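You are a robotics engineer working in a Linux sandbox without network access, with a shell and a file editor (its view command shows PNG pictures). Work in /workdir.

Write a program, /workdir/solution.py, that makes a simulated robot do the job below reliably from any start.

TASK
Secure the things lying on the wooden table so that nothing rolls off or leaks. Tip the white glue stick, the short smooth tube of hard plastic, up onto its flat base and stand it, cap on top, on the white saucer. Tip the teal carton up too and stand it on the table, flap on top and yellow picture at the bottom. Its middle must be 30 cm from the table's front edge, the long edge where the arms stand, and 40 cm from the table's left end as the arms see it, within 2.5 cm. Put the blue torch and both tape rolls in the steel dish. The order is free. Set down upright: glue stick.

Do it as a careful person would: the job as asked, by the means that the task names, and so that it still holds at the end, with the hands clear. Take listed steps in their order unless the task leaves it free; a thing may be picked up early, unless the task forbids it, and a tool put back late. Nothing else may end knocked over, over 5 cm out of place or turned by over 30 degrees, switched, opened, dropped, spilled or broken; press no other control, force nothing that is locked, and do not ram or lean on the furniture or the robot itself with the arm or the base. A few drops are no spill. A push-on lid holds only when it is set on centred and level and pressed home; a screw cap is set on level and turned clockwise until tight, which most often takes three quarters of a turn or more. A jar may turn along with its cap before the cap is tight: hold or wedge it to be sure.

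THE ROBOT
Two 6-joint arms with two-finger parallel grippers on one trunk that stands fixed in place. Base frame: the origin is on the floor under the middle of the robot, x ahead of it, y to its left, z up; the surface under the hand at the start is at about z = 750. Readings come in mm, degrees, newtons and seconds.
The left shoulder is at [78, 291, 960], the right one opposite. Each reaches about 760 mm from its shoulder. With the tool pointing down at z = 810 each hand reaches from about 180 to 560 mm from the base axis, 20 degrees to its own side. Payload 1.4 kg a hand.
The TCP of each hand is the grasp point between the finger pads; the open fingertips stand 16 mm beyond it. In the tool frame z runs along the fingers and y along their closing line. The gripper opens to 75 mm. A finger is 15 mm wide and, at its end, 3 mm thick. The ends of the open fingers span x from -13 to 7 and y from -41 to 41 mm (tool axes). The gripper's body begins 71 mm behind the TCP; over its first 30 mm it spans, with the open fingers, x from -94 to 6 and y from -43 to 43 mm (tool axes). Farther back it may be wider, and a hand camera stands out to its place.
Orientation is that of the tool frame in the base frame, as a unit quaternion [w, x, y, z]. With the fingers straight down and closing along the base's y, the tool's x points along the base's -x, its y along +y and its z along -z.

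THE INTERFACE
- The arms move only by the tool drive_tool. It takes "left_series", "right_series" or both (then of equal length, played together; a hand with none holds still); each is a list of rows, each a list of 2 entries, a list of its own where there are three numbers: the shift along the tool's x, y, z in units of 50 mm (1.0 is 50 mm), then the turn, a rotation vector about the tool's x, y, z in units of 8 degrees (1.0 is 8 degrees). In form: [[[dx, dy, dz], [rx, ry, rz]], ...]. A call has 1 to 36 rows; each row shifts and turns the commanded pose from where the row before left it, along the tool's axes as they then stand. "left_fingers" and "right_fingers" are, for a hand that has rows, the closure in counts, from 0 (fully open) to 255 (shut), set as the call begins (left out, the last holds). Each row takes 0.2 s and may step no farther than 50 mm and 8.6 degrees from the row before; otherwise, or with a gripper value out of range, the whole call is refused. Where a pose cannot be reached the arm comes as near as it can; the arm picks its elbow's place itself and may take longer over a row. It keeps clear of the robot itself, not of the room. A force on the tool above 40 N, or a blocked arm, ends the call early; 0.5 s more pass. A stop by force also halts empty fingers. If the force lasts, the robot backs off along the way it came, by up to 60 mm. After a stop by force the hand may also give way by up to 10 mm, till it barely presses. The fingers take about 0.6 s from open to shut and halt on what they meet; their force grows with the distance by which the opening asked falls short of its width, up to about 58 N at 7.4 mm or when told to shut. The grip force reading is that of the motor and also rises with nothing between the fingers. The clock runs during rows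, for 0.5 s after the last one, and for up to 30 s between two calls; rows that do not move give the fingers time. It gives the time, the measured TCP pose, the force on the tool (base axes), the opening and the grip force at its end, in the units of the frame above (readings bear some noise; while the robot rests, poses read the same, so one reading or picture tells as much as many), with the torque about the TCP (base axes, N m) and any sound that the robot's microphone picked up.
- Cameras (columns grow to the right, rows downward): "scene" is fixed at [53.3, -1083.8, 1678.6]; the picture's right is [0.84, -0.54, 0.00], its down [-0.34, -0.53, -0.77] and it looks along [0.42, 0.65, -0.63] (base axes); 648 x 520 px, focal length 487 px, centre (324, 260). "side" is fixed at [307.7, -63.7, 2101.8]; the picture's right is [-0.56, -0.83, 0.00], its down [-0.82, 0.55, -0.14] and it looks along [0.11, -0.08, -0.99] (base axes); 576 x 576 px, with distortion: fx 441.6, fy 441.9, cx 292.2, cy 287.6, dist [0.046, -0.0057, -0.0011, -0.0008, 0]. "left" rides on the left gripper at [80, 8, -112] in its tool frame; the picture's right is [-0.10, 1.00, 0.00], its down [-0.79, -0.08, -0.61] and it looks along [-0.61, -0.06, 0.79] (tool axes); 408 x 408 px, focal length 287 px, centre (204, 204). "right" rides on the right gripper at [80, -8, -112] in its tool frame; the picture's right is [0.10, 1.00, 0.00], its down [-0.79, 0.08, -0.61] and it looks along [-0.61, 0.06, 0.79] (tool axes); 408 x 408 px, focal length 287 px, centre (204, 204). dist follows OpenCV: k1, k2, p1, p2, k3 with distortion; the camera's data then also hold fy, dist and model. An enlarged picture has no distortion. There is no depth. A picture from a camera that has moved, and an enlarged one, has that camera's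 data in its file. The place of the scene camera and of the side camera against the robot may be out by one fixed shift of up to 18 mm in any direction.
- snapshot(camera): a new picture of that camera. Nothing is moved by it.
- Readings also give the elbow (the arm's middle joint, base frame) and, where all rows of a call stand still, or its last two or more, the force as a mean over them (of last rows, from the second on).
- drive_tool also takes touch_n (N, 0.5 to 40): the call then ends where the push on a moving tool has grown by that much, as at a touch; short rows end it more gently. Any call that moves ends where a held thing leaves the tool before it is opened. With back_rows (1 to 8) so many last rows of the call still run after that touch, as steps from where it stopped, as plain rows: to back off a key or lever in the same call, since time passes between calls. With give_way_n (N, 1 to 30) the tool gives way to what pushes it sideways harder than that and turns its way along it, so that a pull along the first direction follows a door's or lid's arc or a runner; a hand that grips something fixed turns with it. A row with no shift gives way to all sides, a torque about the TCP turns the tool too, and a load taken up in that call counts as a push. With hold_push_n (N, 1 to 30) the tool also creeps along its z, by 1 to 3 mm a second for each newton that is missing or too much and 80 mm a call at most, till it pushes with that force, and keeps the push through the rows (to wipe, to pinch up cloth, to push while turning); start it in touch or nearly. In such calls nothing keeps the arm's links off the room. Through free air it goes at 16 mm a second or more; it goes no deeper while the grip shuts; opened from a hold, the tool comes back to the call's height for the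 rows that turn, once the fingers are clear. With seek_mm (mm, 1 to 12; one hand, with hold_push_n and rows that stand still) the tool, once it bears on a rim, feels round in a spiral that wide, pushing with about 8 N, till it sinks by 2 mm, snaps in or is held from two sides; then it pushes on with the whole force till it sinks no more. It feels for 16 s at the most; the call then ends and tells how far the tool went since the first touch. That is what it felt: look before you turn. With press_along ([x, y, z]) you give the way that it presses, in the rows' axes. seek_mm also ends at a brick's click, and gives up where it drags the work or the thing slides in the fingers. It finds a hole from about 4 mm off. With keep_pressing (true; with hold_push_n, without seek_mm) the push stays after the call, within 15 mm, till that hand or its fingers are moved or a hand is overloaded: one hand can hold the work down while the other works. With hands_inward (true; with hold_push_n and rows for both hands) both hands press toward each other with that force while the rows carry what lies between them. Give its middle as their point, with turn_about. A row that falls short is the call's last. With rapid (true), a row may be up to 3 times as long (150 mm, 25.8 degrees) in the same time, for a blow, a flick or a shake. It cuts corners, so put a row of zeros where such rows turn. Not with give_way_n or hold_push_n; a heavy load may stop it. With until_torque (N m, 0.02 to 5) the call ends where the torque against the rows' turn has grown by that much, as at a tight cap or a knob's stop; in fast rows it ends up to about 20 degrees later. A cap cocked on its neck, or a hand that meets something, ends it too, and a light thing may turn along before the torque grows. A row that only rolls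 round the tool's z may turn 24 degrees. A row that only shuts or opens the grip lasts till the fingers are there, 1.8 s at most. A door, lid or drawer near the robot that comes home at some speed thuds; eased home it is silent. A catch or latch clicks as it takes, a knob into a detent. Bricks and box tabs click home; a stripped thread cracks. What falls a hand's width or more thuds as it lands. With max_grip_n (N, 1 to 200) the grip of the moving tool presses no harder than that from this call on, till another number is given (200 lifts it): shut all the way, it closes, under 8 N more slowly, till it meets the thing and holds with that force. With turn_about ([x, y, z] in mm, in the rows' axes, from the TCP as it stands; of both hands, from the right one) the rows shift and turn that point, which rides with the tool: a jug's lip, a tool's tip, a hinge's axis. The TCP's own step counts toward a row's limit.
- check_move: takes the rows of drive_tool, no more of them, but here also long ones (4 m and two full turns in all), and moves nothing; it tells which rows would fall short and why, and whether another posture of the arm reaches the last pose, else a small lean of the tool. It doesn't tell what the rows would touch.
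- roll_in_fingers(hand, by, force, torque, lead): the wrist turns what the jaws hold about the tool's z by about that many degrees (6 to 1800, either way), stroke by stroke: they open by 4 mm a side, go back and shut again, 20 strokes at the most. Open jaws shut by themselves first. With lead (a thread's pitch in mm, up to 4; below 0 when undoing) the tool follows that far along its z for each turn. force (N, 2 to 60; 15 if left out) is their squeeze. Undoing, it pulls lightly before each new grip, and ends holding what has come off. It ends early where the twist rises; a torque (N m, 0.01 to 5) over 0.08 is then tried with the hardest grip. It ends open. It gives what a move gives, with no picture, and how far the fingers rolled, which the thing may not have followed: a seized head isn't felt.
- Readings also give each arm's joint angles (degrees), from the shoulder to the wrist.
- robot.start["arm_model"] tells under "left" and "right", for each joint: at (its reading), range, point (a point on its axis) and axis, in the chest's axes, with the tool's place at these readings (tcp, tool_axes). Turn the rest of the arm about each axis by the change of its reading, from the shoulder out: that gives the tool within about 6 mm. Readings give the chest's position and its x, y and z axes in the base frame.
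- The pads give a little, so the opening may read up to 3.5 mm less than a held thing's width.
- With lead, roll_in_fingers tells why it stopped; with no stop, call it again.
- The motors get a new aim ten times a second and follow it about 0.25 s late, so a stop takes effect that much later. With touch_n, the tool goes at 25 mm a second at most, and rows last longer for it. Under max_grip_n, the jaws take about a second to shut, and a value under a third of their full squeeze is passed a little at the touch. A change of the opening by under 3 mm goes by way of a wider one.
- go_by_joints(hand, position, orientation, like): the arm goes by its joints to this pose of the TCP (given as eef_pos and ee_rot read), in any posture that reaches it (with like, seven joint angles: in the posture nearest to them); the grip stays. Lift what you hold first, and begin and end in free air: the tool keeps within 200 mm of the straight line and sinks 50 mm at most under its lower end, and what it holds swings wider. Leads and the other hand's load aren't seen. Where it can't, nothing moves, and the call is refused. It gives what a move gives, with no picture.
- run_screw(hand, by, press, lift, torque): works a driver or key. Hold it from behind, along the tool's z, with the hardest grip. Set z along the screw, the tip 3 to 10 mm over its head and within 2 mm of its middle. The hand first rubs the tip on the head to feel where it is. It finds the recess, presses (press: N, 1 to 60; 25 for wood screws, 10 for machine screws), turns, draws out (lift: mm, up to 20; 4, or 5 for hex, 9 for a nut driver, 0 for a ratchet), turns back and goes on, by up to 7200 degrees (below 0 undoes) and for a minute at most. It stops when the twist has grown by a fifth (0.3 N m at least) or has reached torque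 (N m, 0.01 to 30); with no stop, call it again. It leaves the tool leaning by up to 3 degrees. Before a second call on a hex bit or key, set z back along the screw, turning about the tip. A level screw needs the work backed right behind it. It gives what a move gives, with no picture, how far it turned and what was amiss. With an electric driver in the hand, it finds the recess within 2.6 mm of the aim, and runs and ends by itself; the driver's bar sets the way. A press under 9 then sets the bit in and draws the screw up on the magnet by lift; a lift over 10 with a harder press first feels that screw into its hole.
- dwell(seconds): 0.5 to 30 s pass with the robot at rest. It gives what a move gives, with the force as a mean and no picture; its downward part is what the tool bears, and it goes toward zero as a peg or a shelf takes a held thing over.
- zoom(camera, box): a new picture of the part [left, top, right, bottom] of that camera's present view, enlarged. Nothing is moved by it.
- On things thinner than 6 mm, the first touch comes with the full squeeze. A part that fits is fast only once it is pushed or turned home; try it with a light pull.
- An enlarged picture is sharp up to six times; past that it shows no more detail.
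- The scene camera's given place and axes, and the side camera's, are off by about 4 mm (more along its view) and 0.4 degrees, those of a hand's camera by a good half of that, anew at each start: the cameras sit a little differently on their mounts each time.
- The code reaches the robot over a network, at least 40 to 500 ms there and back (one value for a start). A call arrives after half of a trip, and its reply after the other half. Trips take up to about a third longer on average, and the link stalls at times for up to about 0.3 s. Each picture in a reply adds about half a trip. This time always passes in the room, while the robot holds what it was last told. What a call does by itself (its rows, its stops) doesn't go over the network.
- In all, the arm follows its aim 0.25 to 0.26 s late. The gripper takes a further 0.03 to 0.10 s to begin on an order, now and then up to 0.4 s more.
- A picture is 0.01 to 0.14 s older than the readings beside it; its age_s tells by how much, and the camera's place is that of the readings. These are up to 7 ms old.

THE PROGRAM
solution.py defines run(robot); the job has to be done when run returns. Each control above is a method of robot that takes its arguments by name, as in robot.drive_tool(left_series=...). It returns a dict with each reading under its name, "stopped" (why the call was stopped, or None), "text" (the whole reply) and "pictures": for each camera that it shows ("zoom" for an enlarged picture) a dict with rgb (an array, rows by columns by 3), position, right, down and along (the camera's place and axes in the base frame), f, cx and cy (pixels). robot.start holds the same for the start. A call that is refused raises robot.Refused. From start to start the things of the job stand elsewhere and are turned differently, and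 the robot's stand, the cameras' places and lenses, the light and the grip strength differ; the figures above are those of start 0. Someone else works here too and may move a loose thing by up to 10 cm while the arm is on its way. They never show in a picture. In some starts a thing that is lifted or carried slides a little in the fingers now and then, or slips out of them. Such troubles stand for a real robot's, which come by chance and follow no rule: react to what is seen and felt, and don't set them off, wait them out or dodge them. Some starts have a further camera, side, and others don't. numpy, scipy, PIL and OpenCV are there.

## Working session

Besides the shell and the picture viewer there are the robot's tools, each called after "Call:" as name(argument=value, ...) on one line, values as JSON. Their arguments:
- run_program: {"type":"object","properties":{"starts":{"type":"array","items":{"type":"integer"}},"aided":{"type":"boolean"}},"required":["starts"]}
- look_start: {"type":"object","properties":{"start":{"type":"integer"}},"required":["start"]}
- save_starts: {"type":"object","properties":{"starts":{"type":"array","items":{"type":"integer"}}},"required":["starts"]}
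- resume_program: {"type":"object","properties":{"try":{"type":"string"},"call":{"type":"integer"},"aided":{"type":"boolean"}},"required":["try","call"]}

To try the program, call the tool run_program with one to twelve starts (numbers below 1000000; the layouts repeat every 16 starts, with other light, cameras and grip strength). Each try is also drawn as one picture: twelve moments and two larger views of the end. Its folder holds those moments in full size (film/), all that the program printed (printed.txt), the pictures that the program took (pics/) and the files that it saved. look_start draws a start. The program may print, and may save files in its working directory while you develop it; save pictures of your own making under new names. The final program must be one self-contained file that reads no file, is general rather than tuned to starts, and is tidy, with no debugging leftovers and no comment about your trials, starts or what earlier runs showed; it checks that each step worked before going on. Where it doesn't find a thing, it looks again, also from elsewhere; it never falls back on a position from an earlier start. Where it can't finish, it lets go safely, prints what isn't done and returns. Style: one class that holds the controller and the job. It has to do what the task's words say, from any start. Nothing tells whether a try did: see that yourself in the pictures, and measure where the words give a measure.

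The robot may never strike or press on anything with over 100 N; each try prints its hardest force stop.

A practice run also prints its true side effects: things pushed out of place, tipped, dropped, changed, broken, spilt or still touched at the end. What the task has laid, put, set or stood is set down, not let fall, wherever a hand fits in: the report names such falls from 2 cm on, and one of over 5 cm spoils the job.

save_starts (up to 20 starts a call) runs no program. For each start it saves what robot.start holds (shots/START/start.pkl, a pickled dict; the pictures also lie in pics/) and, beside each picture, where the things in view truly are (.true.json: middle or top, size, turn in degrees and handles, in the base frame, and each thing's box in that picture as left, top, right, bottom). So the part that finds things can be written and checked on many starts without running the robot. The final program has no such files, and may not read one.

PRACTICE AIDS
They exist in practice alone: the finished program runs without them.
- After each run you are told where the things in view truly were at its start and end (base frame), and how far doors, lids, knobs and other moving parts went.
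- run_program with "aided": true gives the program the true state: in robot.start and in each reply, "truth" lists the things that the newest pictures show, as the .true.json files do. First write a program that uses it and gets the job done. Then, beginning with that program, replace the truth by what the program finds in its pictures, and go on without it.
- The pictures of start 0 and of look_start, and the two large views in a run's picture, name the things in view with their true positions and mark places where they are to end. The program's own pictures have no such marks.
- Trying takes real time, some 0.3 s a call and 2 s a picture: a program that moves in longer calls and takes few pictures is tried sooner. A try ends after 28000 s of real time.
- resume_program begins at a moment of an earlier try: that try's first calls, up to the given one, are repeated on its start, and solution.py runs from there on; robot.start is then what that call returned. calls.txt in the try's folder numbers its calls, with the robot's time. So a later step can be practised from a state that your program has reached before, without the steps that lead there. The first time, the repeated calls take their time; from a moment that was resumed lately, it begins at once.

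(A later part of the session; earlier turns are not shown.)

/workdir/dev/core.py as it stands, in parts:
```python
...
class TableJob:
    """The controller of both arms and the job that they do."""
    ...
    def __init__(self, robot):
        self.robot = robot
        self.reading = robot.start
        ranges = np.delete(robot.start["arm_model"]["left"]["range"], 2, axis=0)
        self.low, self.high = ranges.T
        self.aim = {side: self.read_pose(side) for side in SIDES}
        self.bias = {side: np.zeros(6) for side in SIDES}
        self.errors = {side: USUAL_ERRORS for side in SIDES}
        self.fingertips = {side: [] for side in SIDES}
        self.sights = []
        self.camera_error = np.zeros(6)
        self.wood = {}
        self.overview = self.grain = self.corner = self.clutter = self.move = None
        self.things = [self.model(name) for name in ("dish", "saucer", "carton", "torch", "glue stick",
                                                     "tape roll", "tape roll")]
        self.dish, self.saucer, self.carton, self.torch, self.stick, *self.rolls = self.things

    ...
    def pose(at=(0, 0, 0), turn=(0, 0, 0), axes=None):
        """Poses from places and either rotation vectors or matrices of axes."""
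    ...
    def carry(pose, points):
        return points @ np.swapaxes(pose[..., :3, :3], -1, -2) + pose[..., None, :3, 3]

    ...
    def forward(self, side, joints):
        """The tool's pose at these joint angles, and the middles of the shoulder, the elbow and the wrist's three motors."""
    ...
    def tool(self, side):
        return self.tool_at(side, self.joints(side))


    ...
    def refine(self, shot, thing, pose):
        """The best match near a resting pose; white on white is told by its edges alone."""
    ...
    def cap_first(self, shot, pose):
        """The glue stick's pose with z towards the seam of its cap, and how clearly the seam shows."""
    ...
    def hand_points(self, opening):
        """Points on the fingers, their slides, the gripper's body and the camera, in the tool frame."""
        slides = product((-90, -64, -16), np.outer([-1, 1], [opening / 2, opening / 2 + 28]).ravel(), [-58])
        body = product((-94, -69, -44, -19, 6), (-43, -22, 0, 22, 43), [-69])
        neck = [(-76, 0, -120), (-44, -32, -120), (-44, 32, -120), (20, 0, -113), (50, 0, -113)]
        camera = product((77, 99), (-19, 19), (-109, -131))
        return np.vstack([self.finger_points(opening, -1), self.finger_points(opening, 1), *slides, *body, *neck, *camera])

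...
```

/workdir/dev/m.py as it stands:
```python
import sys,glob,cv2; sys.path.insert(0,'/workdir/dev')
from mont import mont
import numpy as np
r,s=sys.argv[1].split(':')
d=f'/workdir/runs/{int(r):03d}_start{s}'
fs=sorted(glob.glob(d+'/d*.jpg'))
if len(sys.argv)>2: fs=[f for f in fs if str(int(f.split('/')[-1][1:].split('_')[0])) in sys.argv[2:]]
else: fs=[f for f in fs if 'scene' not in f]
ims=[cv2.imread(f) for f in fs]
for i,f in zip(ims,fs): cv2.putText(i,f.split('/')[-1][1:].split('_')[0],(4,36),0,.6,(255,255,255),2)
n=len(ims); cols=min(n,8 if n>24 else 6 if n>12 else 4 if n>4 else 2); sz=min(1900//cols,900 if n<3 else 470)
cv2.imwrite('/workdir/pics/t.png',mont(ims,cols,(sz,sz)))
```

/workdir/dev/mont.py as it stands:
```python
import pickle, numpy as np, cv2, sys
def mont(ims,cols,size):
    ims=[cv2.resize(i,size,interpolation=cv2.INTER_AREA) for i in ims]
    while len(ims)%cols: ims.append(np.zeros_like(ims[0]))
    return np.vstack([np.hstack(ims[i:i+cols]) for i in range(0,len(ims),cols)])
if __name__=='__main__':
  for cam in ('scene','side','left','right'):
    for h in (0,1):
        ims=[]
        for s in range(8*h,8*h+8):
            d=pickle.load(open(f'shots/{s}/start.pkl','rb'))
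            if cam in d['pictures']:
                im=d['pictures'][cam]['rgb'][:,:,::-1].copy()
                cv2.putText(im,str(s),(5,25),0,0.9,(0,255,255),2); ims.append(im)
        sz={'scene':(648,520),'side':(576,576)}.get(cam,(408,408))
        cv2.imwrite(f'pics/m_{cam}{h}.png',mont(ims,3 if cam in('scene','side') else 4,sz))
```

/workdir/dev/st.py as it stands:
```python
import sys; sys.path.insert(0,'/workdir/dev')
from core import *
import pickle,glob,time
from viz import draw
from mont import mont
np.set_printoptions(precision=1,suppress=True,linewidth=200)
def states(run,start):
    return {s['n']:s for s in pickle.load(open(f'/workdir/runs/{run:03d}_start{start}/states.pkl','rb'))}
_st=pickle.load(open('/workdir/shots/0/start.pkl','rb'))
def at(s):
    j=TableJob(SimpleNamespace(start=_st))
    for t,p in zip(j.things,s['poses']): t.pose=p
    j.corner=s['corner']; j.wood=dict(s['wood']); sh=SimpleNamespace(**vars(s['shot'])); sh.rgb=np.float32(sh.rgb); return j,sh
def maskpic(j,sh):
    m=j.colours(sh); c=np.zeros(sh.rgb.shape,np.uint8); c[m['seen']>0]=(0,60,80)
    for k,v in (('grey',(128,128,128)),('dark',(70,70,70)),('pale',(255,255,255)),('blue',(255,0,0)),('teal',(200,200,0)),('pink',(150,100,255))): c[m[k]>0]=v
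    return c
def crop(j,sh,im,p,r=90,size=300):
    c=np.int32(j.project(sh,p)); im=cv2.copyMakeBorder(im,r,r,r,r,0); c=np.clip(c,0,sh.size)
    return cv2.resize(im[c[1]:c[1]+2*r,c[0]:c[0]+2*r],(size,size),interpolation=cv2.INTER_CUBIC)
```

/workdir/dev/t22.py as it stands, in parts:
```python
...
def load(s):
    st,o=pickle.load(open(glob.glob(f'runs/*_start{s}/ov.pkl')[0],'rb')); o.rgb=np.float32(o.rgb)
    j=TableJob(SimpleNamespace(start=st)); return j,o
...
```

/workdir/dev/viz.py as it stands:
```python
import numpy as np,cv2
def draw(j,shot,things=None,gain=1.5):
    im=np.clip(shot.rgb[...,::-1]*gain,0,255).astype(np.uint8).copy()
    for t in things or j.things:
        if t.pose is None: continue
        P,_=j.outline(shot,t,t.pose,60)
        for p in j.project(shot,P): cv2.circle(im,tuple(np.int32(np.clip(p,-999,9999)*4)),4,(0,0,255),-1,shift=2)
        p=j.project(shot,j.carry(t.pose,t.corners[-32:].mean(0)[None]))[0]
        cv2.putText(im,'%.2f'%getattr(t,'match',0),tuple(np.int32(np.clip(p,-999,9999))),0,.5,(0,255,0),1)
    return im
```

View /workdir/pics/t.png

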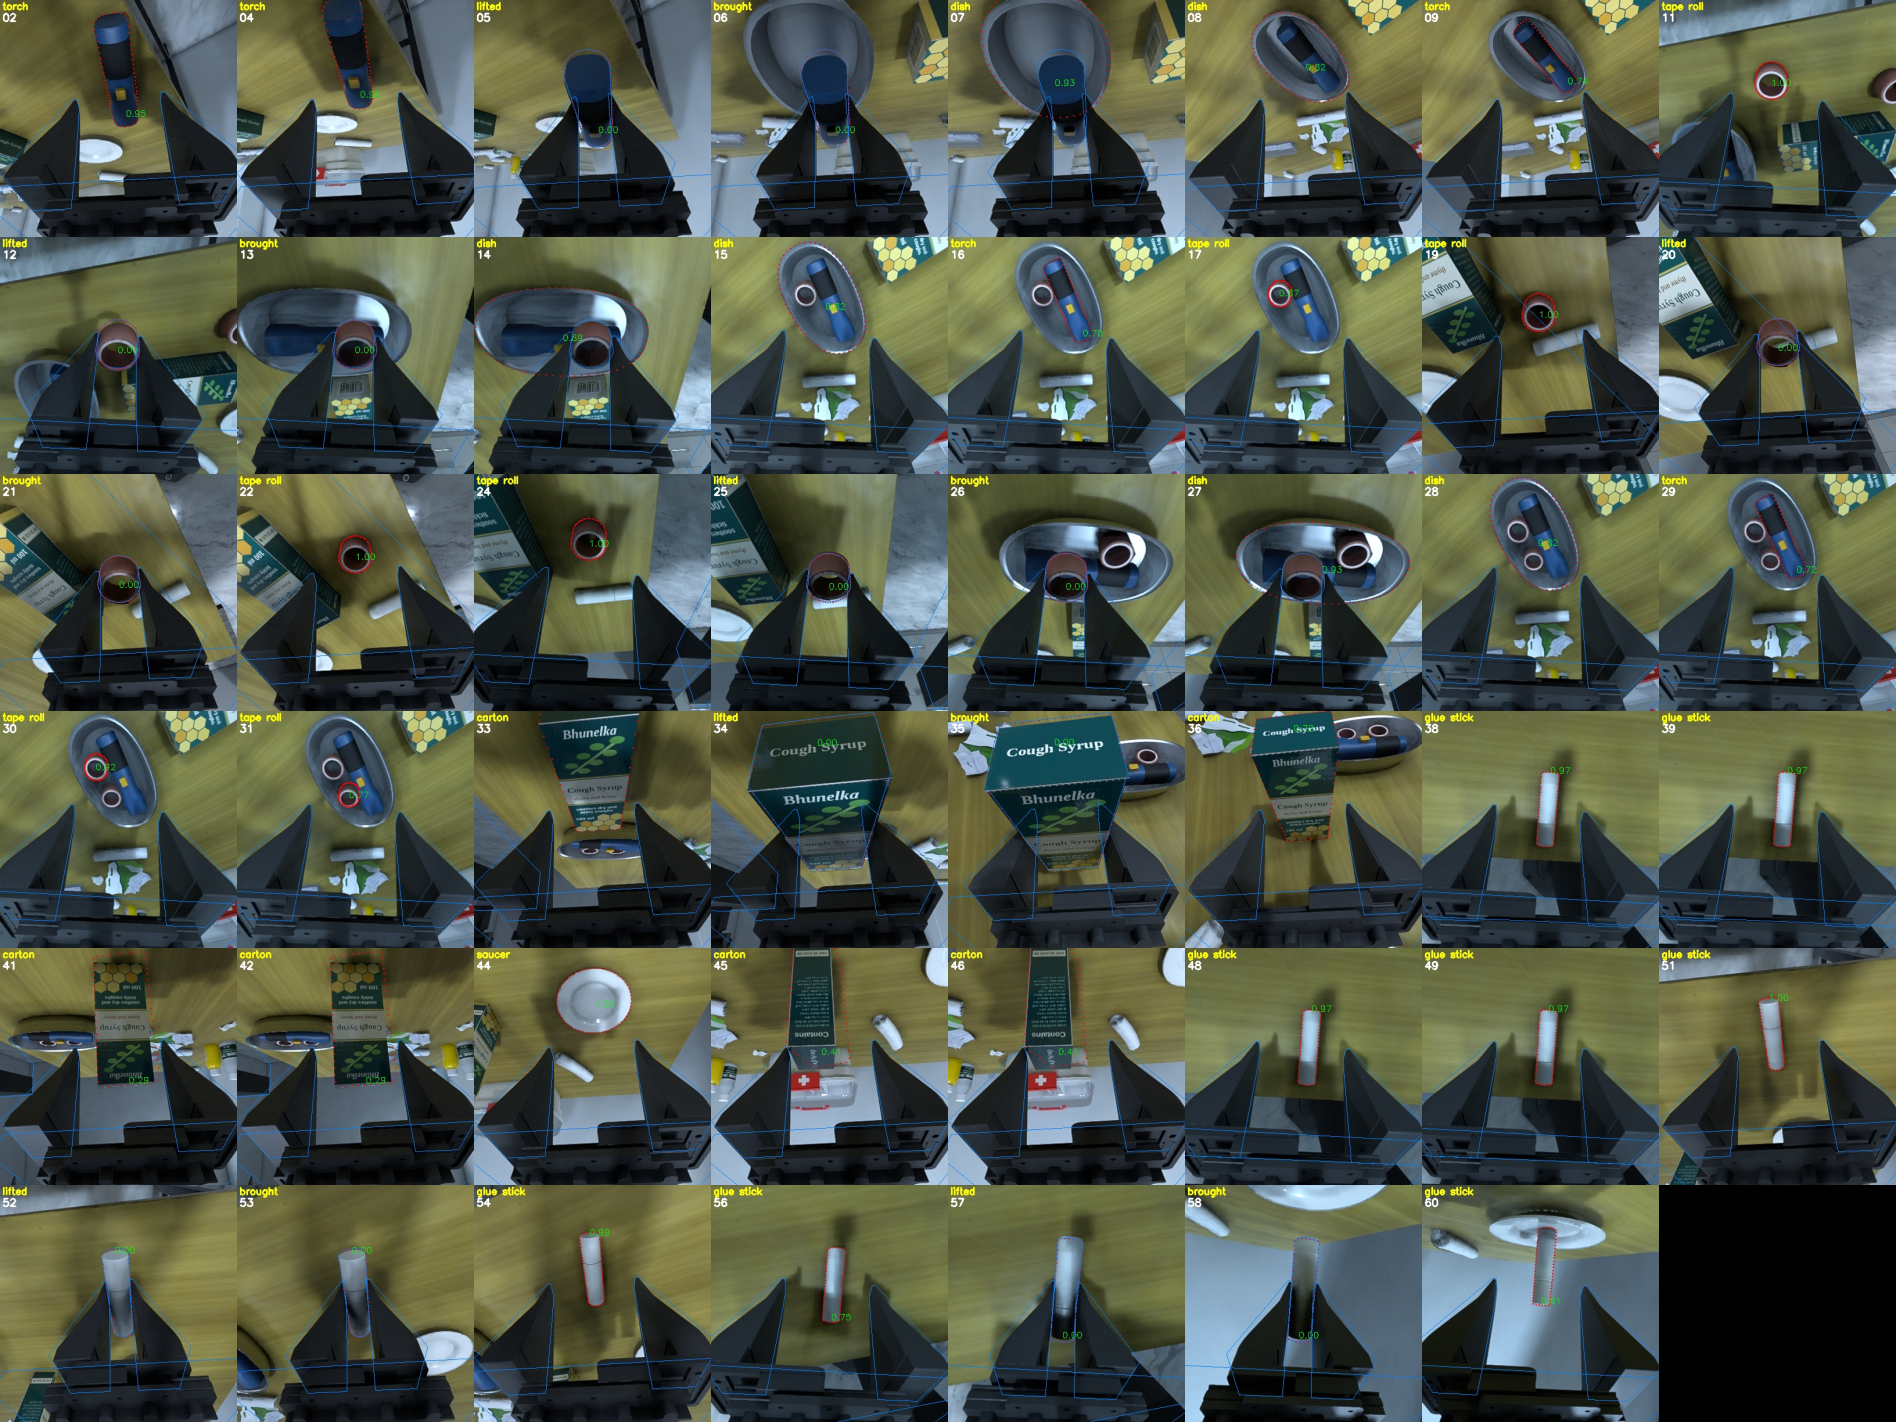

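```bash
cd /workdir/dev; cat > t36.py <<'E'
from st import *
S=states(11,20); ims=[]
for n in (38,51,56,37):
    j,sh=at(S[n]); im=np.uint8(np.clip(sh.rgb[...,::-1]*1.4,0,255))
    ims.append(crop(j,sh,im,j.stick.pose[:3,3],r=75 if n!=37 else 45,size=450))
    print(n,sh.rgb.shape,sh.f,j.cap_first(sh,j.refine(sh,j.stick,j.stick.pose)[0])[1])
for run,s,n in ((11,20,40),(11,25,35)):
    j,sh=at(states(run,s)[n]); p=j.carton.pose[:3,3]
    ims.append(crop(j,sh,draw(j,sh),p,r=110,size=450)); ims.append(crop(j,sh,maskpic(j,sh),p,r=110,size=450))
cv2.imwrite('../pics/t.png',mont(ims,4,(450,450)))
E
python3 t36.py
```

```text
38 (408, 408, 3) 287.1 0.031060696
51 (408, 408, 3) 287.1 0.17703152
56 (408, 408, 3) 287.1 0.018508434
37 (796, 967, 3) 1829.1751493932995 0.17407084
```

View /workdir/pics/t.png

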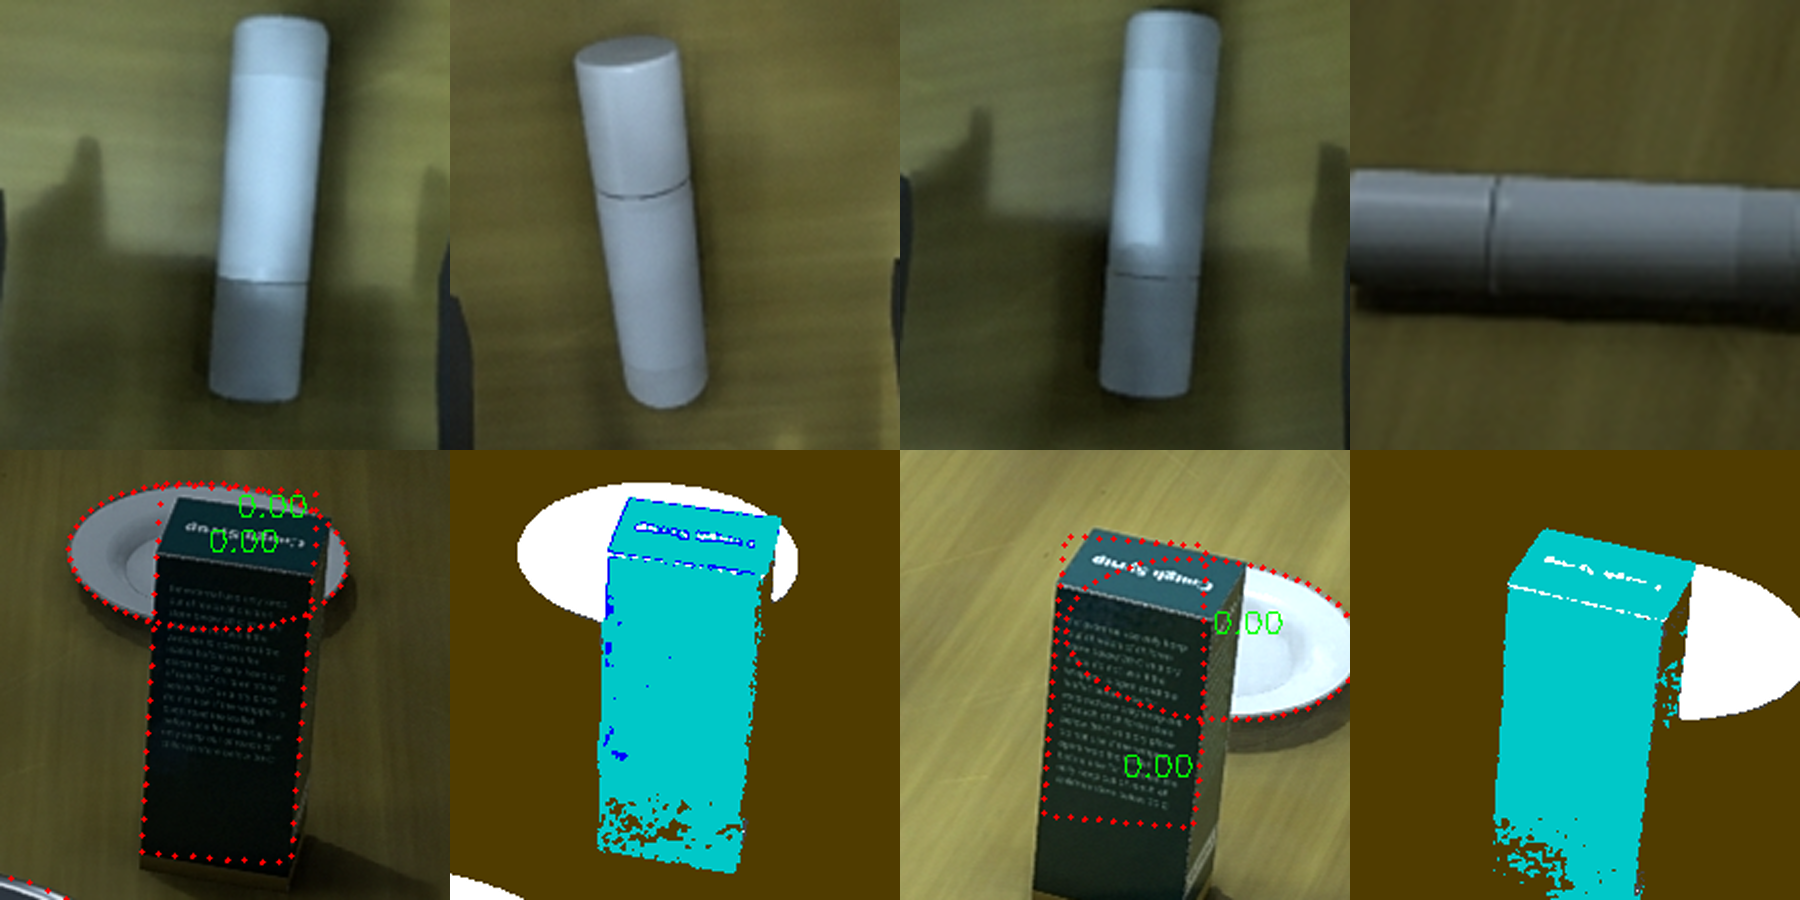

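```bash
cd /workdir/dev; f(){ cut -d' ' -f1,4- | cut -c1-135; }; echo == 20; grep -n -m1 -B10 -A14 STOP ../runs/011_start20/dbg.txt | f; echo == 21; grep -m1 -B12 -A6 RECOVER ../runs/011_start21/dbg.txt | f; echo == 24; grep -m1 -B6 -A1 RECOVER ../runs/011_start24/dbg.txt | f;  grep -A48 "carto r goal v1.28" ../runs/011_start24/dbg.txt | f; grep -B6 -A16 STOP ../runs/011_start24/dbg.txt | f
```

```text
== 20
16-[44   confirm left torch [404.7 365.5 767. ] d [ 0.7 -1. ] 2.7 0.95
17-[45   fingers 49.2 -> 49.0 0.0
18-[46   straight [387.8 374.  818.6] miss [-1.5 -0.7 -1.3] F [-0.1  0.3  1.7] w 49.0
19-[48   settle [-1.5 -0.7 -1.3] -> [1.2 0.3 0.8] [ 0.1 -0.1 -0. ] calls 2 bias [-0.1  0.1 -0.5  0.2 -0.1 -0.3]
20-[49   straight [387.8 374.  802.6] miss [ 1.  -0.8  0.7] F [ 0.6 -0.6  2.3] w 49.0
21-[50   straight [387.8 374.  787.6] miss [ 0.8  0.6 -0.1] F [-0.1  1.3  2.4] w 49.0
22-[51   straight [387.8 374.  774.6] miss [ 0.7 -1.1  0.4] F [-0.9  0.   0.6] w 49.0
23-[51   close_in left None
24-[51   settle [ 0.7 -1.1  0.4] -> [ 0.7 -1.1  0.4] [ 0.  -0.1 -0.1] calls 0 bias [-0.1  0.1 -0.5  0.2 -0.1 -0.3]
25-[52   fingers 0.0 -> 28.5 27.0
26:[53   STOP the left arm stopped: stopped in row 7 (left hand): the held thing left the tool; the commanded pose is now the measured 
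27-[53 RECOVER
28-[54   fingers 14.2 -> 14.0 0.1
29-[55   fingers 75.0 -> 74.8 0.1
30-[56   travel left [-10.  -5. 100.  80.  90.   0.] miss [-0.2 -0.1 -0.1  0.2  0.  -0.2]
31-[62   confirm scene dish [ 417.6 -110.5  750. ] d [0. 0.] -0.2 0.9
32-[62   confirm scene saucer [540.  205.3 750. ] d [0.1 0. ] 0.0 0.99
33-[62   confirm scene carton [405.3  59.6 771. ] d [0.  0.3] 0.0 0.79
34-[62   search scene torch [398.1 366.1 767. ] 0.64
35-[62   confirm scene glue stick [314.4 177.4 760. ] d [-0. -0.] 0.4 0.98
36-[62   confirm scene tape roll [301.6  -6.6 762.5] d [-0. -0.] 0.0 0.99
37-[62   confirm scene tape roll [332.9 130.2 762.5] d [ 0.1 -1. ] 0.0 0.8
38-[62 overview lost []
39-[62 torch l goal v1.23 lean 32>32 [419. -99. 771.]
40-[62   fingers 75.0 -> 74.8 0.0
== 21
[41 torch r goal v0.92 lean 32>32 [ 378. -263.  777.]
[41   fingers 75.0 -> 75.2 0.0
[44   travel right [  73.2   68.8   43.1   54.   118.5 -110.1] miss [ 0.1  1.  -0.8 -0.4 -0.3  0.2]
[45   learn right True [-0.8  2.   0.9] left [-0.2  1.7 -0.2]
[45   confirm right torch [367.1 198.7 767. ] d [-2.   0.3] 0.3 0.88
[46   fingers 49.2 -> 48.9 0.1
[47   straight [348.1 198.7 816.9] miss [-0.1 -2.6 -9.3] F [ 1.5  8.6 -1.5] w 48.9
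[49   settle [-0.1 -2.6 -9.3] -> [0.8 0.  0.9] [ 0.3 -0.  -0.1] calls 2 bias [ 0.  -0.7 -0.1  0.   0.1 -0. ]
[50   straight [348.1 198.7 800.9] miss [-0.1  2.   7.5] F [-1.4 -2.9  2. ] w 48.9
[51   straight [348.1 198.7 785.9] miss [1.5 0.2 6.9] F [-0.5  0.1  0.7] w 48.9
[52   straight [348.1 198.7 772.9] miss [0.3 2.9 8.5] F [-2.6 -9.   1.8] w 48.9
[52   close_in left 8.529784584546405
[52 RECOVER
[53   fingers 62.9 -> 63.2 0.2
[54   straight [348.3 201.4 832.5] miss [ 0.8 -1.2  1.3] F [-0.5 -0.5 -2.6] w 63.2
[55   fingers 75.0 -> 75.2 0.1
[57   travel right [-10.  -5. 100.  80.  90.   0.] miss [-0.1 -1.  -0.  -0.   0.3  0. ]
[63   confirm scene dish [ 365.2 -265.3  750. ] d [ 0.1 -0. ] 0.0 0.9
[63   confirm scene saucer [546.1 135.1 750. ] d [ 0. -0.] 0.0 1.0
== 24
[45   fingers 75.0 -> 74.8 0.1
[47   travel left [ 18.1  50.4  68.9  64.9  91.4 -36.9] miss [ 0.1 -0.2  0.3  0.   0.   0.3]
[48   learn left True [-0.9  0.7 -0.1] left [-0.4  1.1  0.4]
[48   confirm left torch [451.9 215.9 767. ] d [-0.1 -0.1] -0.0 0.0
[48   confirm left torch [451.9 215.9 767. ] d [-0.1 -0.1] -0.0 0.0
[48   search left torch [428.4 168.1 767. ] 0.9
[48 RECOVER
[48   fingers 88.8 -> 74.8 0.0
[203 carto r goal v1.28 lean 5>85 [545. -95. 821.]
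[203   fingers 75.0 -> 75.0 0.0
[205   travel right [ 44.2  56.   58.9  69.7  92.3 -45.4] miss [-0.1 -0.  -0.5  0.2  0.1 -0. ]
[206   learn right True [-0.  0.  0.] left [ 0.  -0.   0.2]
[206   confirm right carton [398.6 -46.2 771. ] d [0.  1.6] 0.2 0.84
[206   fingers 75.0 -> 75.0 0.1
[207   straight [398.4 -16.3 815.3] miss [0.6 1.  1.5] F [1.9 1.1 2.2] w 75.0
[207   settle [0.6 1.  1.5] -> [0.6 1.  1.5] [ 0.2 -0.1  0.1] calls 0 bias [0. 0. 0. 0. 0. 0.]
[208   straight [398.4 -16.3 799.3] miss [1.3 0.4 1.6] F [ 0.5 -0.2  1.8] w 75.0
[209   straight [398.4 -16.3 784.3] miss [-0.4  0.8 -0. ] F [2.5 0.7 1.8] w 75.0
[210   straight [398.4 -16.3 771.3] miss [0.6 0.3 0.7] F [2.  2.2 1.6] w 75.0
[210   close_in left None
[210   settle [0.6 0.3 0.7] -> [0.6 0.3 0.7] [ 0.1  0.  -0.1] calls 0 bias [0. 0. 0. 0. 0. 0.]
[211   fingers 0.0 -> 54.6 24.4
[212   straight [398.4 -16.3 823.3] miss [-0.1  0.1 -5.6] F [ 9.5  8.7 -3.3] w 54.3
[214   settle [-0.1  0.1 -5.6] -> [ 0.2  0.8 -1. ] [0.2 0.1 0.2] calls 2 bias [ 0.  -0.8  0.1  0.1  0.1 -0.1]
[215   learn right True [-0.1  0.1 -0. ] left [-0.3  0.5 -0.4]
[216   travel right [ 38.8  42.5 105.2 -42.  158.1  14.9] miss [-0.  -0.1  0.6  0.6 -0.4 -0.1]
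[217   learn right False [0. 0. 0.] left [0. 0. 0.]
[218   straight [544.4 -94.7 877. ] miss [-2.7  0.4 -2.6] F [-5.6 -3.8  3.3] w 54.3
[220   settle [-2.7  0.4 -2.6] -> [0.8 0.5 1. ] [ 0.5 -0.5  0.1] calls 2 bias [-0.1 -0.7 -0.1 -1.1  0.2 -0. ]
[221   straight [544.4 -94.7 865. ] miss [-0.7 -0.5  1.1] F [-3.3 -2.   1. ] w 54.3
[222   straight [544.4 -94.7 856. ] miss [-1.  -0.8 -0.6] F [-3.5 -2.7  0.3] w 54.3
[223   straight [544.4 -94.7 850. ] miss [-0.3 -0.9  2.1] F [-2.6 -0.6  1.2] w 54.3
[224   straight [544.4 -94.7 846. ] miss [ 0.6 -0.   6.2] F [-3.5 -1.9  3. ] w 54.3
[224   close_in left 1.2490881084995635
[225   straight [545.1 -94.7 852.2] miss [ 0.2 -0.1  0.2] F [ 0.  -0.1 -0.2] w 54.3
[226   fingers 75.0 -> 74.3 0.0
[227   straight [497.6 -67.4 856.8] miss [ 1.3 -0.8 -3.6] F [ 3.   1.  -2.6] w 74.3
[227   fingers 75.0 -> 74.3 0.1
[228   learn right False [0. 0. 0.] left [0. 0. 0.]
[228   confirm right carton [547.4 -93.2 821. ] d [2.8 1.6] -4.5 0.41
[228   confirm right carton [547.4 -93.2 821. ] d [2.8 1.6] -4.5 0.41
[228   search right carton [ 746.7 -311.4  779. ] 0.56
[229   travel right [-10.  -5. 100.  80.  90.   0.] miss [ 0.1  0.1 -0.2  0.2  0.  -0. ]
[237   confirm scene dish [ 413.2 -321.1  750. ] d [-0.4 -0.2] -1.6 0.82
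[237   confirm scene saucer [568.9  54.5 750. ] d [-0.  0.] 0.0 1.0
[237   confirm scene carton [ 747.8 -311.2  779. ] d [1.1 0.2] 0.7 0.02
[237   search scene carton [ 499.5 -205.6  779. ] 0.8
[237   confirm scene glue stick [307.   70.1 760. ] d [-0.1 -0.2] 0.1 1.0
[237   search scene torch None 0.0
[237   search scene tape roll [ 761.  -180.3  768. ] 0.39
[237   search scene tape roll [ 761.  -180.3  768. ] 0.39
[237 overview lost []
[237 carto r goal v1.36 lean 30>60 [545. -95. 821.]
[237   fingers 75.0 -> 74.3 0.1
[239   travel right [  6.2  38.8  88.3  40.5  62.2 -62. ] miss [ 0.   0.4 -0.7  0.5  0.2 -0.1]
[240   learn right True [ 0.1 -0.1 -0.3] left [ 0.2 -2.2 -0.5]
[240   confirm right carton [ 496.  -213.2  779. ] d [-3.5 -7.6] 0.7 0.98
[277   confirm right glue stick [306.8  70.7 760. ] d [-0.2  0.5] 0.3 0.94
[278   fingers 40.0 -> 40.2 0.0
[279   straight [300.8  70.6 811.4] miss [ 0.1 -1.  -1.8] F [-1.2 -1.8  1.3] w 40.2
[280   settle [ 0.1 -1.  -1.8] -> [0.  0.5 0.1] [-0.1  0.  -0.1] calls 1 bias [ 0.1 -0.1 -0.1  0.   0.1  0.1]
[281   straight [300.8  70.6 795.4] miss [-0.2 -0.4 -0.4] F [-0.2 -0.8  2.1] w 40.2
[282   straight [300.8  70.6 780.4] miss [-0.2 -0.9  3.4] F [ 0.1 -1.4  1.9] w 40.2
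[283   STOP the right arm stopped: out of reach
[283 RECOVER
[284   fingers 54.2 -> 54.2 0.1
[285   straight [300.7  71.1 835.7] miss [-0.4 -2.4 -7.4] F [-0.7  1.1 -2.3] w 54.2
[286   fingers 75.0 -> 74.7 0.1
[288   travel right [-10.  -5. 100.  80.  90.   0.] miss [ 0.4  0.1  0.9 -0.8  0.3  0. ]
[296   confirm scene dish [ 413.4 -322.8  750. ] d [ 0.1 -0.1] 0.3 0.91
[296   confirm scene saucer [568.9  54.5 750. ] d [-0.  0.] 0.0 1.0
[296   confirm scene glue stick [307.   70.3 760. ] d [ 0.2 -0.4] -0.2 1.0
[296   confirm scene carton [547.4 -94.9 821. ] d [-0.  0.] 0.1 0.71
[296   search scene carton [547.3 -94.9 821. ] 0.7
[296   search scene torch None 0.0
[296   search scene tape roll [ 760.9 -180.8  768. ] 0.4
[296   search scene tape roll [ 760.9 -180.8  768. ] 0.4
[296 overview lost []
[296 glue  l stop v0.91 lean 0>0 [343.  94. 760.]
[296   fingers 75.0 -> 74.6 0.1
```

```bash
cd /workdir/dev; python3 - <<'E'
from st import *
L=pickle.load(open('../runs/011_start24/log.pkl','rb'))
for i in (282,283): print(L[i][0], L[i][2]['text'][:420].replace('\n',' | '), L[i][2]['right_joint angles'] if 'right_joint angles' in L[i][2] else list(L[i][2]))
print(L[0][2]['arm_model']['right']['range'])
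L=pickle.load(open('../runs/011_start20/log.pkl','rb'))
for i in (52,53,54): print(L[i][0], L[i][2]['text'][:520].replace('\n',' | '))
print([t for t in L[62][2].get('truth',[]) if 'torch' in t['name']])
E
grep -n "tag\|" /dev/null; python3 - <<'E'
import sys; sys.path.insert(0,'/workdir/dev')
from st import *
S=states(11,24); print([(n,s['tag']) for n,s in S.items() if n>30])
E
python3 m.py 11:24 34 35 36 37 38 39 40 45 46 47 48 49
```

```text
drive_tool clock: 593.5 | left_eef_pos: [22.4, 507.7, 1191.6] | left_ee_rot: [-0.248, 0.707, -0.59, -0.3] | left_ft_force: [0.3, -0.7, 0.8] | left_torque: [-0.01, -0.02, 0.01] | left_width: 74.6 | left_grip_force: 0.0 | left_joint angles: [-99.9, -25.5, 0.0, 79.6, 80.1, 90.6, 0.2] | left_elbow: [75.7, 207.6, 1199.2] | right_eef_pos: [304.6, 66.8, 782.7] | right_ee_rot: [0.002, 0.957, 0.002, 0.29] | right_ft_force: [-0.5, -0.2, 1.9] | right_torque: [-0 [72.5, 42.7, 0.0, 108.2, 17.9, 122.0, -110.9]
drive_tool clock: 595.1 | left_eef_pos: [22.4, 507.7, 1191.6] | left_ee_rot: [-0.248, 0.707, -0.59, -0.3] | left_ft_force: [0.4, -1.0, -0.2] | left_mean force: [0.15, 0.36, -0.07] | left_torque: [-0.01, -0.01, 0.05] | left_width: 74.6 | left_grip_force: 0.1 | left_joint angles: [-99.9, -25.5, 0.0, 79.6, 80.1, 90.6, 0.2] | left_elbow: [75.7, 207.6, 1199.2] | right_eef_pos: [304.8, 68.2, 782.6] | right_ee_rot: [-0.003, 0.957, 0.001, 0.291] | right_ft_fo [72.5, 42.7, 0.0, 108.3, 17.4, 122.0, -110.9]
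[[-148.0, 173.0], [-88.0, 118.0], [0.0, 0.0], [2.0, 175.0], [-88.0, 88.0], [2.0, 178.0], [-118.0, 118.0]]
drive_tool clock: 168.6 | left_eef_pos: [384.1, 372.6, 831.3] | left_ee_rot: [0.168, 0.281, 0.945, 0.011] | left_ft_force: [2.6, 0.1, -1.8] | left_torque: [0.0, -0.02, 0.0] | left_width: 0.2 | left_grip_force: 24.4 | left_joint angles: [-11.4, 13.5, 0.0, 125.1, 23.6, 82.1, -43.2] | left_elbow: [141.2, 316.8, 1215.6] | right_eef_pos: [22.8, -507.5, 1189.4] | right_ee_rot: [0.246, 0.708, 0.591, -0.296] | right_ft_force: [0.1, -0.3, 1.1] | right_torque: [-0.03, -0.03, 0.01] | right_width: 75.2 | right_grip_force: 0.1 | right_joint angles: [-99.8, -25.4, 0.0,
drive_tool clock: 170.3 | left_eef_pos: [384.1, 372.8, 831.2] | left_ee_rot: [0.167, 0.28, 0.945, 0.011] | left_ft_force: [-0.1, 0.9, 0.4] | left_mean force: [-0.42, -0.09, -0.16] | left_torque: [0.02, 0.01, 0.02] | left_width: 14.0 | left_grip_force: 0.1 | left_joint angles: [-11.4, 13.5, 0.0, 125.1, 23.6, 82.1, -43.2] | left_elbow: [141.2, 316.8, 1215.6] | right_eef_pos: [22.8, -507.6, 1189.5] | right_ee_rot: [0.246, 0.708, 0.591, -0.296] | right_ft_force: [-0.4, 0.0, 0.0] | right_mean force: [-0.07, -0.17, 0.12] | right_torque: [0.05, -0.02, 0.01] | ri
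drive_tool clock: 172.3 | left_eef_pos: [384.0, 373.0, 831.2] | left_ee_rot: [0.167, 0.28, 0.945, 0.011] | left_ft_force: [0.4, -0.8, 0.0] | left_mean force: [-0.19, -0.23, -0.35] | left_torque: [0.01, -0.02, 0.04] | left_width: 74.8 | left_grip_force: 0.1 | left_joint angles: [-11.5, 13.5, 0.0, 125.1, 23.6, 82.1, -43.2] | left_elbow: [141.2, 316.8, 1215.6] | right_eef_pos: [22.8, -507.6, 1189.5] | right_ee_rot: [0.246, 0.708, 0.591, -0.296] | right_ft_force: [-0.1, 0.5, -0.4] | right_mean force: [0.11, 0.08, 0.2] | right_torque: [-0.01, -0.03, 0.0] | rig
[{'name': 'pocket torch', 'centre': [393.0, 359.0, 767.0], 'size': [130.0, 36.0, 36.0], 'yaw': -26.0, 'tilt': 3, 'foot_top_z': [746.0, 787.0]}, {'name': 'torch switch', 'centre': [395.0, 358.0, 784.0], 'moves': 'slides', 'axis': [0.9, -0.44, 0.04], 'now': -0.0, 'shut_open': [0.0, 8.0]}]
[(31, 'tape roll'), (32, 'tape roll'), (33, 'overview'), (34, 'carton'), (35, 'lifted'), (36, 'brought'), (37, 'carton'), (38, 'carton'), (39, 'overview'), (40, 'carton'), (41, 'lifted'), (42, 'brought'), (43, 'carton'), (44, 'overview'), (45, 'glue stick'), (46, 'overview'), (47, 'glue stick'), (48, 'lifted'), (49, 'brought'), (50, 'glue stick'), (51, 'overview'), (52, 'glue stick'), (53, 'lifted'), (54, 'brought'), (55, 'saucer'), (56, 'glue stick'), (57, 'overview')]
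```

View /workdir/pics/t.png

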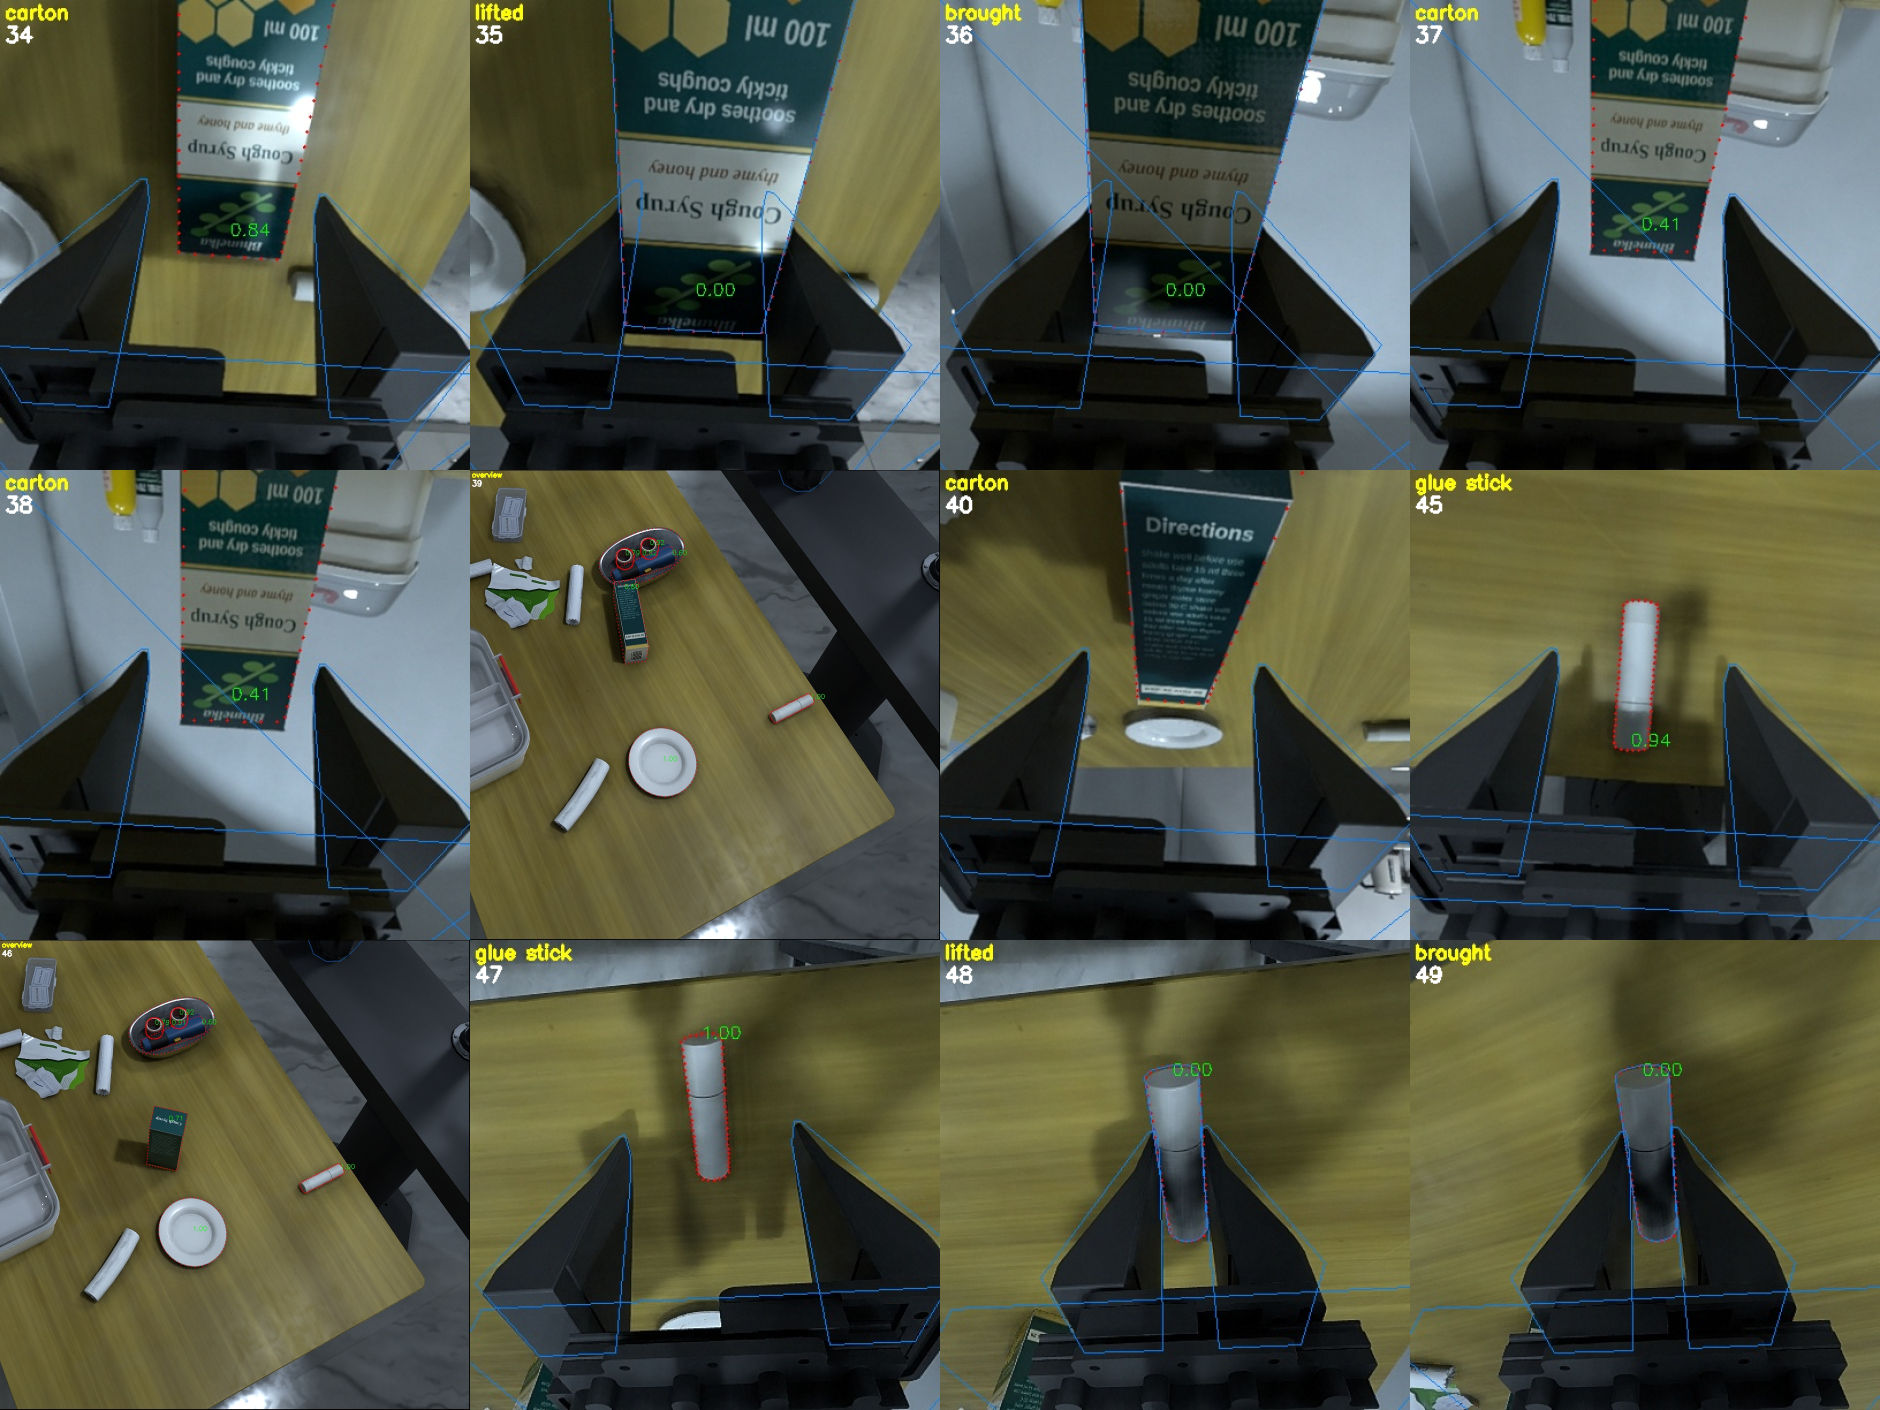

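```bash
cd /workdir/dev; python3 - <<'E'
from st import *
L=pickle.load(open('../runs/011_start24/log.pkl','rb'))
for i in (282,283): print([l for l in L[i][2]['text'].split('\n') if not l.startswith(('left_','right_','chest','clock'))])
j=TableJob(SimpleNamespace(start=L[0][2])); q=np.array([72.5,42.7,108.2,17.9,122.0,-110.9]); T,K=j.forward('right',q); print(T,K)
P=j.carry(T,j.hand_points(40)); print(P[P[:,0].argsort()[:6]])
E
cat > t37.py <<'E'
from st import *
np.set_printoptions(precision=0)
NAME={'glue stick':'glue stick','carton':'cough syrup carton','torch':'pocket torch','tape roll':'plaster tape roll'}
run=int(sys.argv[1])
for s in map(int,sys.argv[2:]):
    S=states(run,s); L0=pickle.load(open(f'/workdir/shots/{s}/start.pkl','rb')); out=[]
    for n,v in S.items():
        if v['tag'] not in('lifted','brought'): continue
        m=v['move']; tool=v['tool'][m['side']]; p=tool@np.linalg.inv(m['grasp'])
        T=[t for t in v['truth'] if t['name']==NAME[m['name']]]
        if not T: out.append(f'{n} none'); continue
        t=min(T,key=lambda t:np.linalg.norm(t['centre']-p[:3,3]))
        c=p[:3,3]-(4.3*p[:3,2] if m['name']=='glue stick' else 0)
        tilt=np.degrees(np.arccos(p[2,2])); tilt=abs(90-tilt) if m['name']=='torch' else tilt
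        out.append(f"{n}{m['name'][:3]}{m['side'][0]}{v['tag'][0]}{t['centre']-c}t{t['tilt']-tilt:.0f}")
    print(s,' '.join(out))
E
python3 t37.py 11 20 21 22 23 24 25
```

```text
["right hand out of reach, approached as far as the arm can: row 2 (row 2: the arm would meet the robot's body; short by 5.0 mm and 0.0 degrees)", "right joints allow a turn about the tool's z of: [140.0, 0.0]"]
["right joints allow a turn about the tool's z of: [140.0, 0.0]"]
[[  0.8   0.    0.6 304.7]
 [  0.   -1.   -0.   67. ]
 [  0.6   0.   -0.8 782.6]
 [  0.    0.    0.    1. ]] [[  66.  -280.9  960. ]
 [ 119.9 -110.2 1154. ]
 [ 171.4   53.5  969.1]
 [ 175.8   67.2  896.5]
 [ 194.9  128.   909.2]]
[[174.8  66.9 840.3]
 [188.1 109.8 787.7]
 [188.1  88.8 787.8]
 [188.2  66.8 787.8]
 [188.2  44.8 787.9]
 [188.2  23.8 788. ]]
20 5torll[-5. -2.  1.]t0 6torlb[-6. -6. -2.]t-0 12taprl[-6. -2.  1.]t-0 13taprb[-7.  0. -2.]t-0 20tapll[-8. -3.  1.]t-0 21taplb[-7. -1.  2.]t0 25taprl[-10.  -1.  -1.]t-0 26taprb[-8. -3. -2.]t0 34carll[-9. -5.  1.]t0 35carlb[-10.  -2.  -3.]t0 52glull[-8. -3.  1.]t-0 53glulb[-6. -2.  1.]t0 57glurl[-9. -0. -1.]t-0 58glurb[-7. -2. -2.]t3
21 5torll[1. 4. 2.]t1 6torlb[ 1.  3. -1.]t2 12taprl[-1.  5. -1.]t-1 13taprb[-1.  8. -0.]t-0 20carll[-1. -5.  0.]t1 21carlb[-5. -5.  0.]t0 25carll[0. 6. 1.]t0 26carlb[1. 9. 1.]t0 31glull[2. 3. 1.]t0 32glulb[ 2.  2. -1.]t-1 36taprl[-0.  1. -1.]t1 37taprb[-2.  7. -2.]t1 45glurl[-2.  4. -2.]t-1 46glurb[-0.  7. -1.]t3
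22 3torll[12. -6.  1.]t-0 4torlb[14. -2.  1.]t0 8torrl[16.  4. -1.]t0 9torrb[20. -1. -1.]t0 15taprl[12. -3.  1.]t-1 16taprb[13. -1.  2.]t-0 23taprl[13. -1.  3.]t-0 24taprb[12. -1.  3.]t-0 32carll[ 11. -10.  -0.]t-1 33carlb[12. -4. -8.]t0 37glull[14. -4. -0.]t-1 38glulb[12. -5. -3.]t1
23 3torll[-4. -7. -2.]t1 4torlb[-2. -5. -3.]t0 8torrl[ 0. -8.  2.]t1 9torrb[-1. -7.  3.]t1 15taprl[ 0. -7.  2.]t0 16taprb[ 0. -7.  2.]t-0 23taprl[-0. -7.  1.]t-0 24taprb[ 0. -7.  1.]t-0 32carrl[ -0. -13.  -2.]t-0 33carrb[ -2. -11.  -2.]t-0 37carll[ 0. -7.  1.]t0 38carlb[-3. -7.  0.]t0 43glull[ 1. -8. -0.]t0 44glulb[ 0. -9. -3.]t-1
24 6torll[ 1. -1. -0.]t90 7torlb[ 1. -1. -1.]t89 11torrl[ 4. -5.  3.]t86 12torrb[ 2. -1.  3.]t87 18taprl[ 2. -0.  0.]t-0 19taprb[ 0.  0. -1.]t3 26taprl[ 1. -1.  1.]t-0 27taprb[-0. -3.  2.]t1 35carrl[ 1. -2.  2.]t0 36carrb[-2.  2. -0.]t-0 41carrl[3. 5. 0.]t-1 42carrb[ -1.  -3. -10.]t-1 48glull[ 2. -4.  0.]t0 49glulb[ 3. -4.  1.]t0 53glurl[ 1. -2. -0.]t0 54glurb[ 3. -1. -0.]t3
25 3torll[ 1. -4.  2.]t1 4torlb[ 1. -3.  4.]t1 8torrl[-2. -4.  2.]t1 9torrb[-4. -4.  0.]t1 15taprl[-1. -7. -0.]t-0 16taprb[-5. -5. -0.]t0 23taprl[-1. -6.  3.]t-0 24taprb[-2. -5.  3.]t0 32carll[ 0. -8.  0.]t0 33carlb[-2. -4. -5.]t-0
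```

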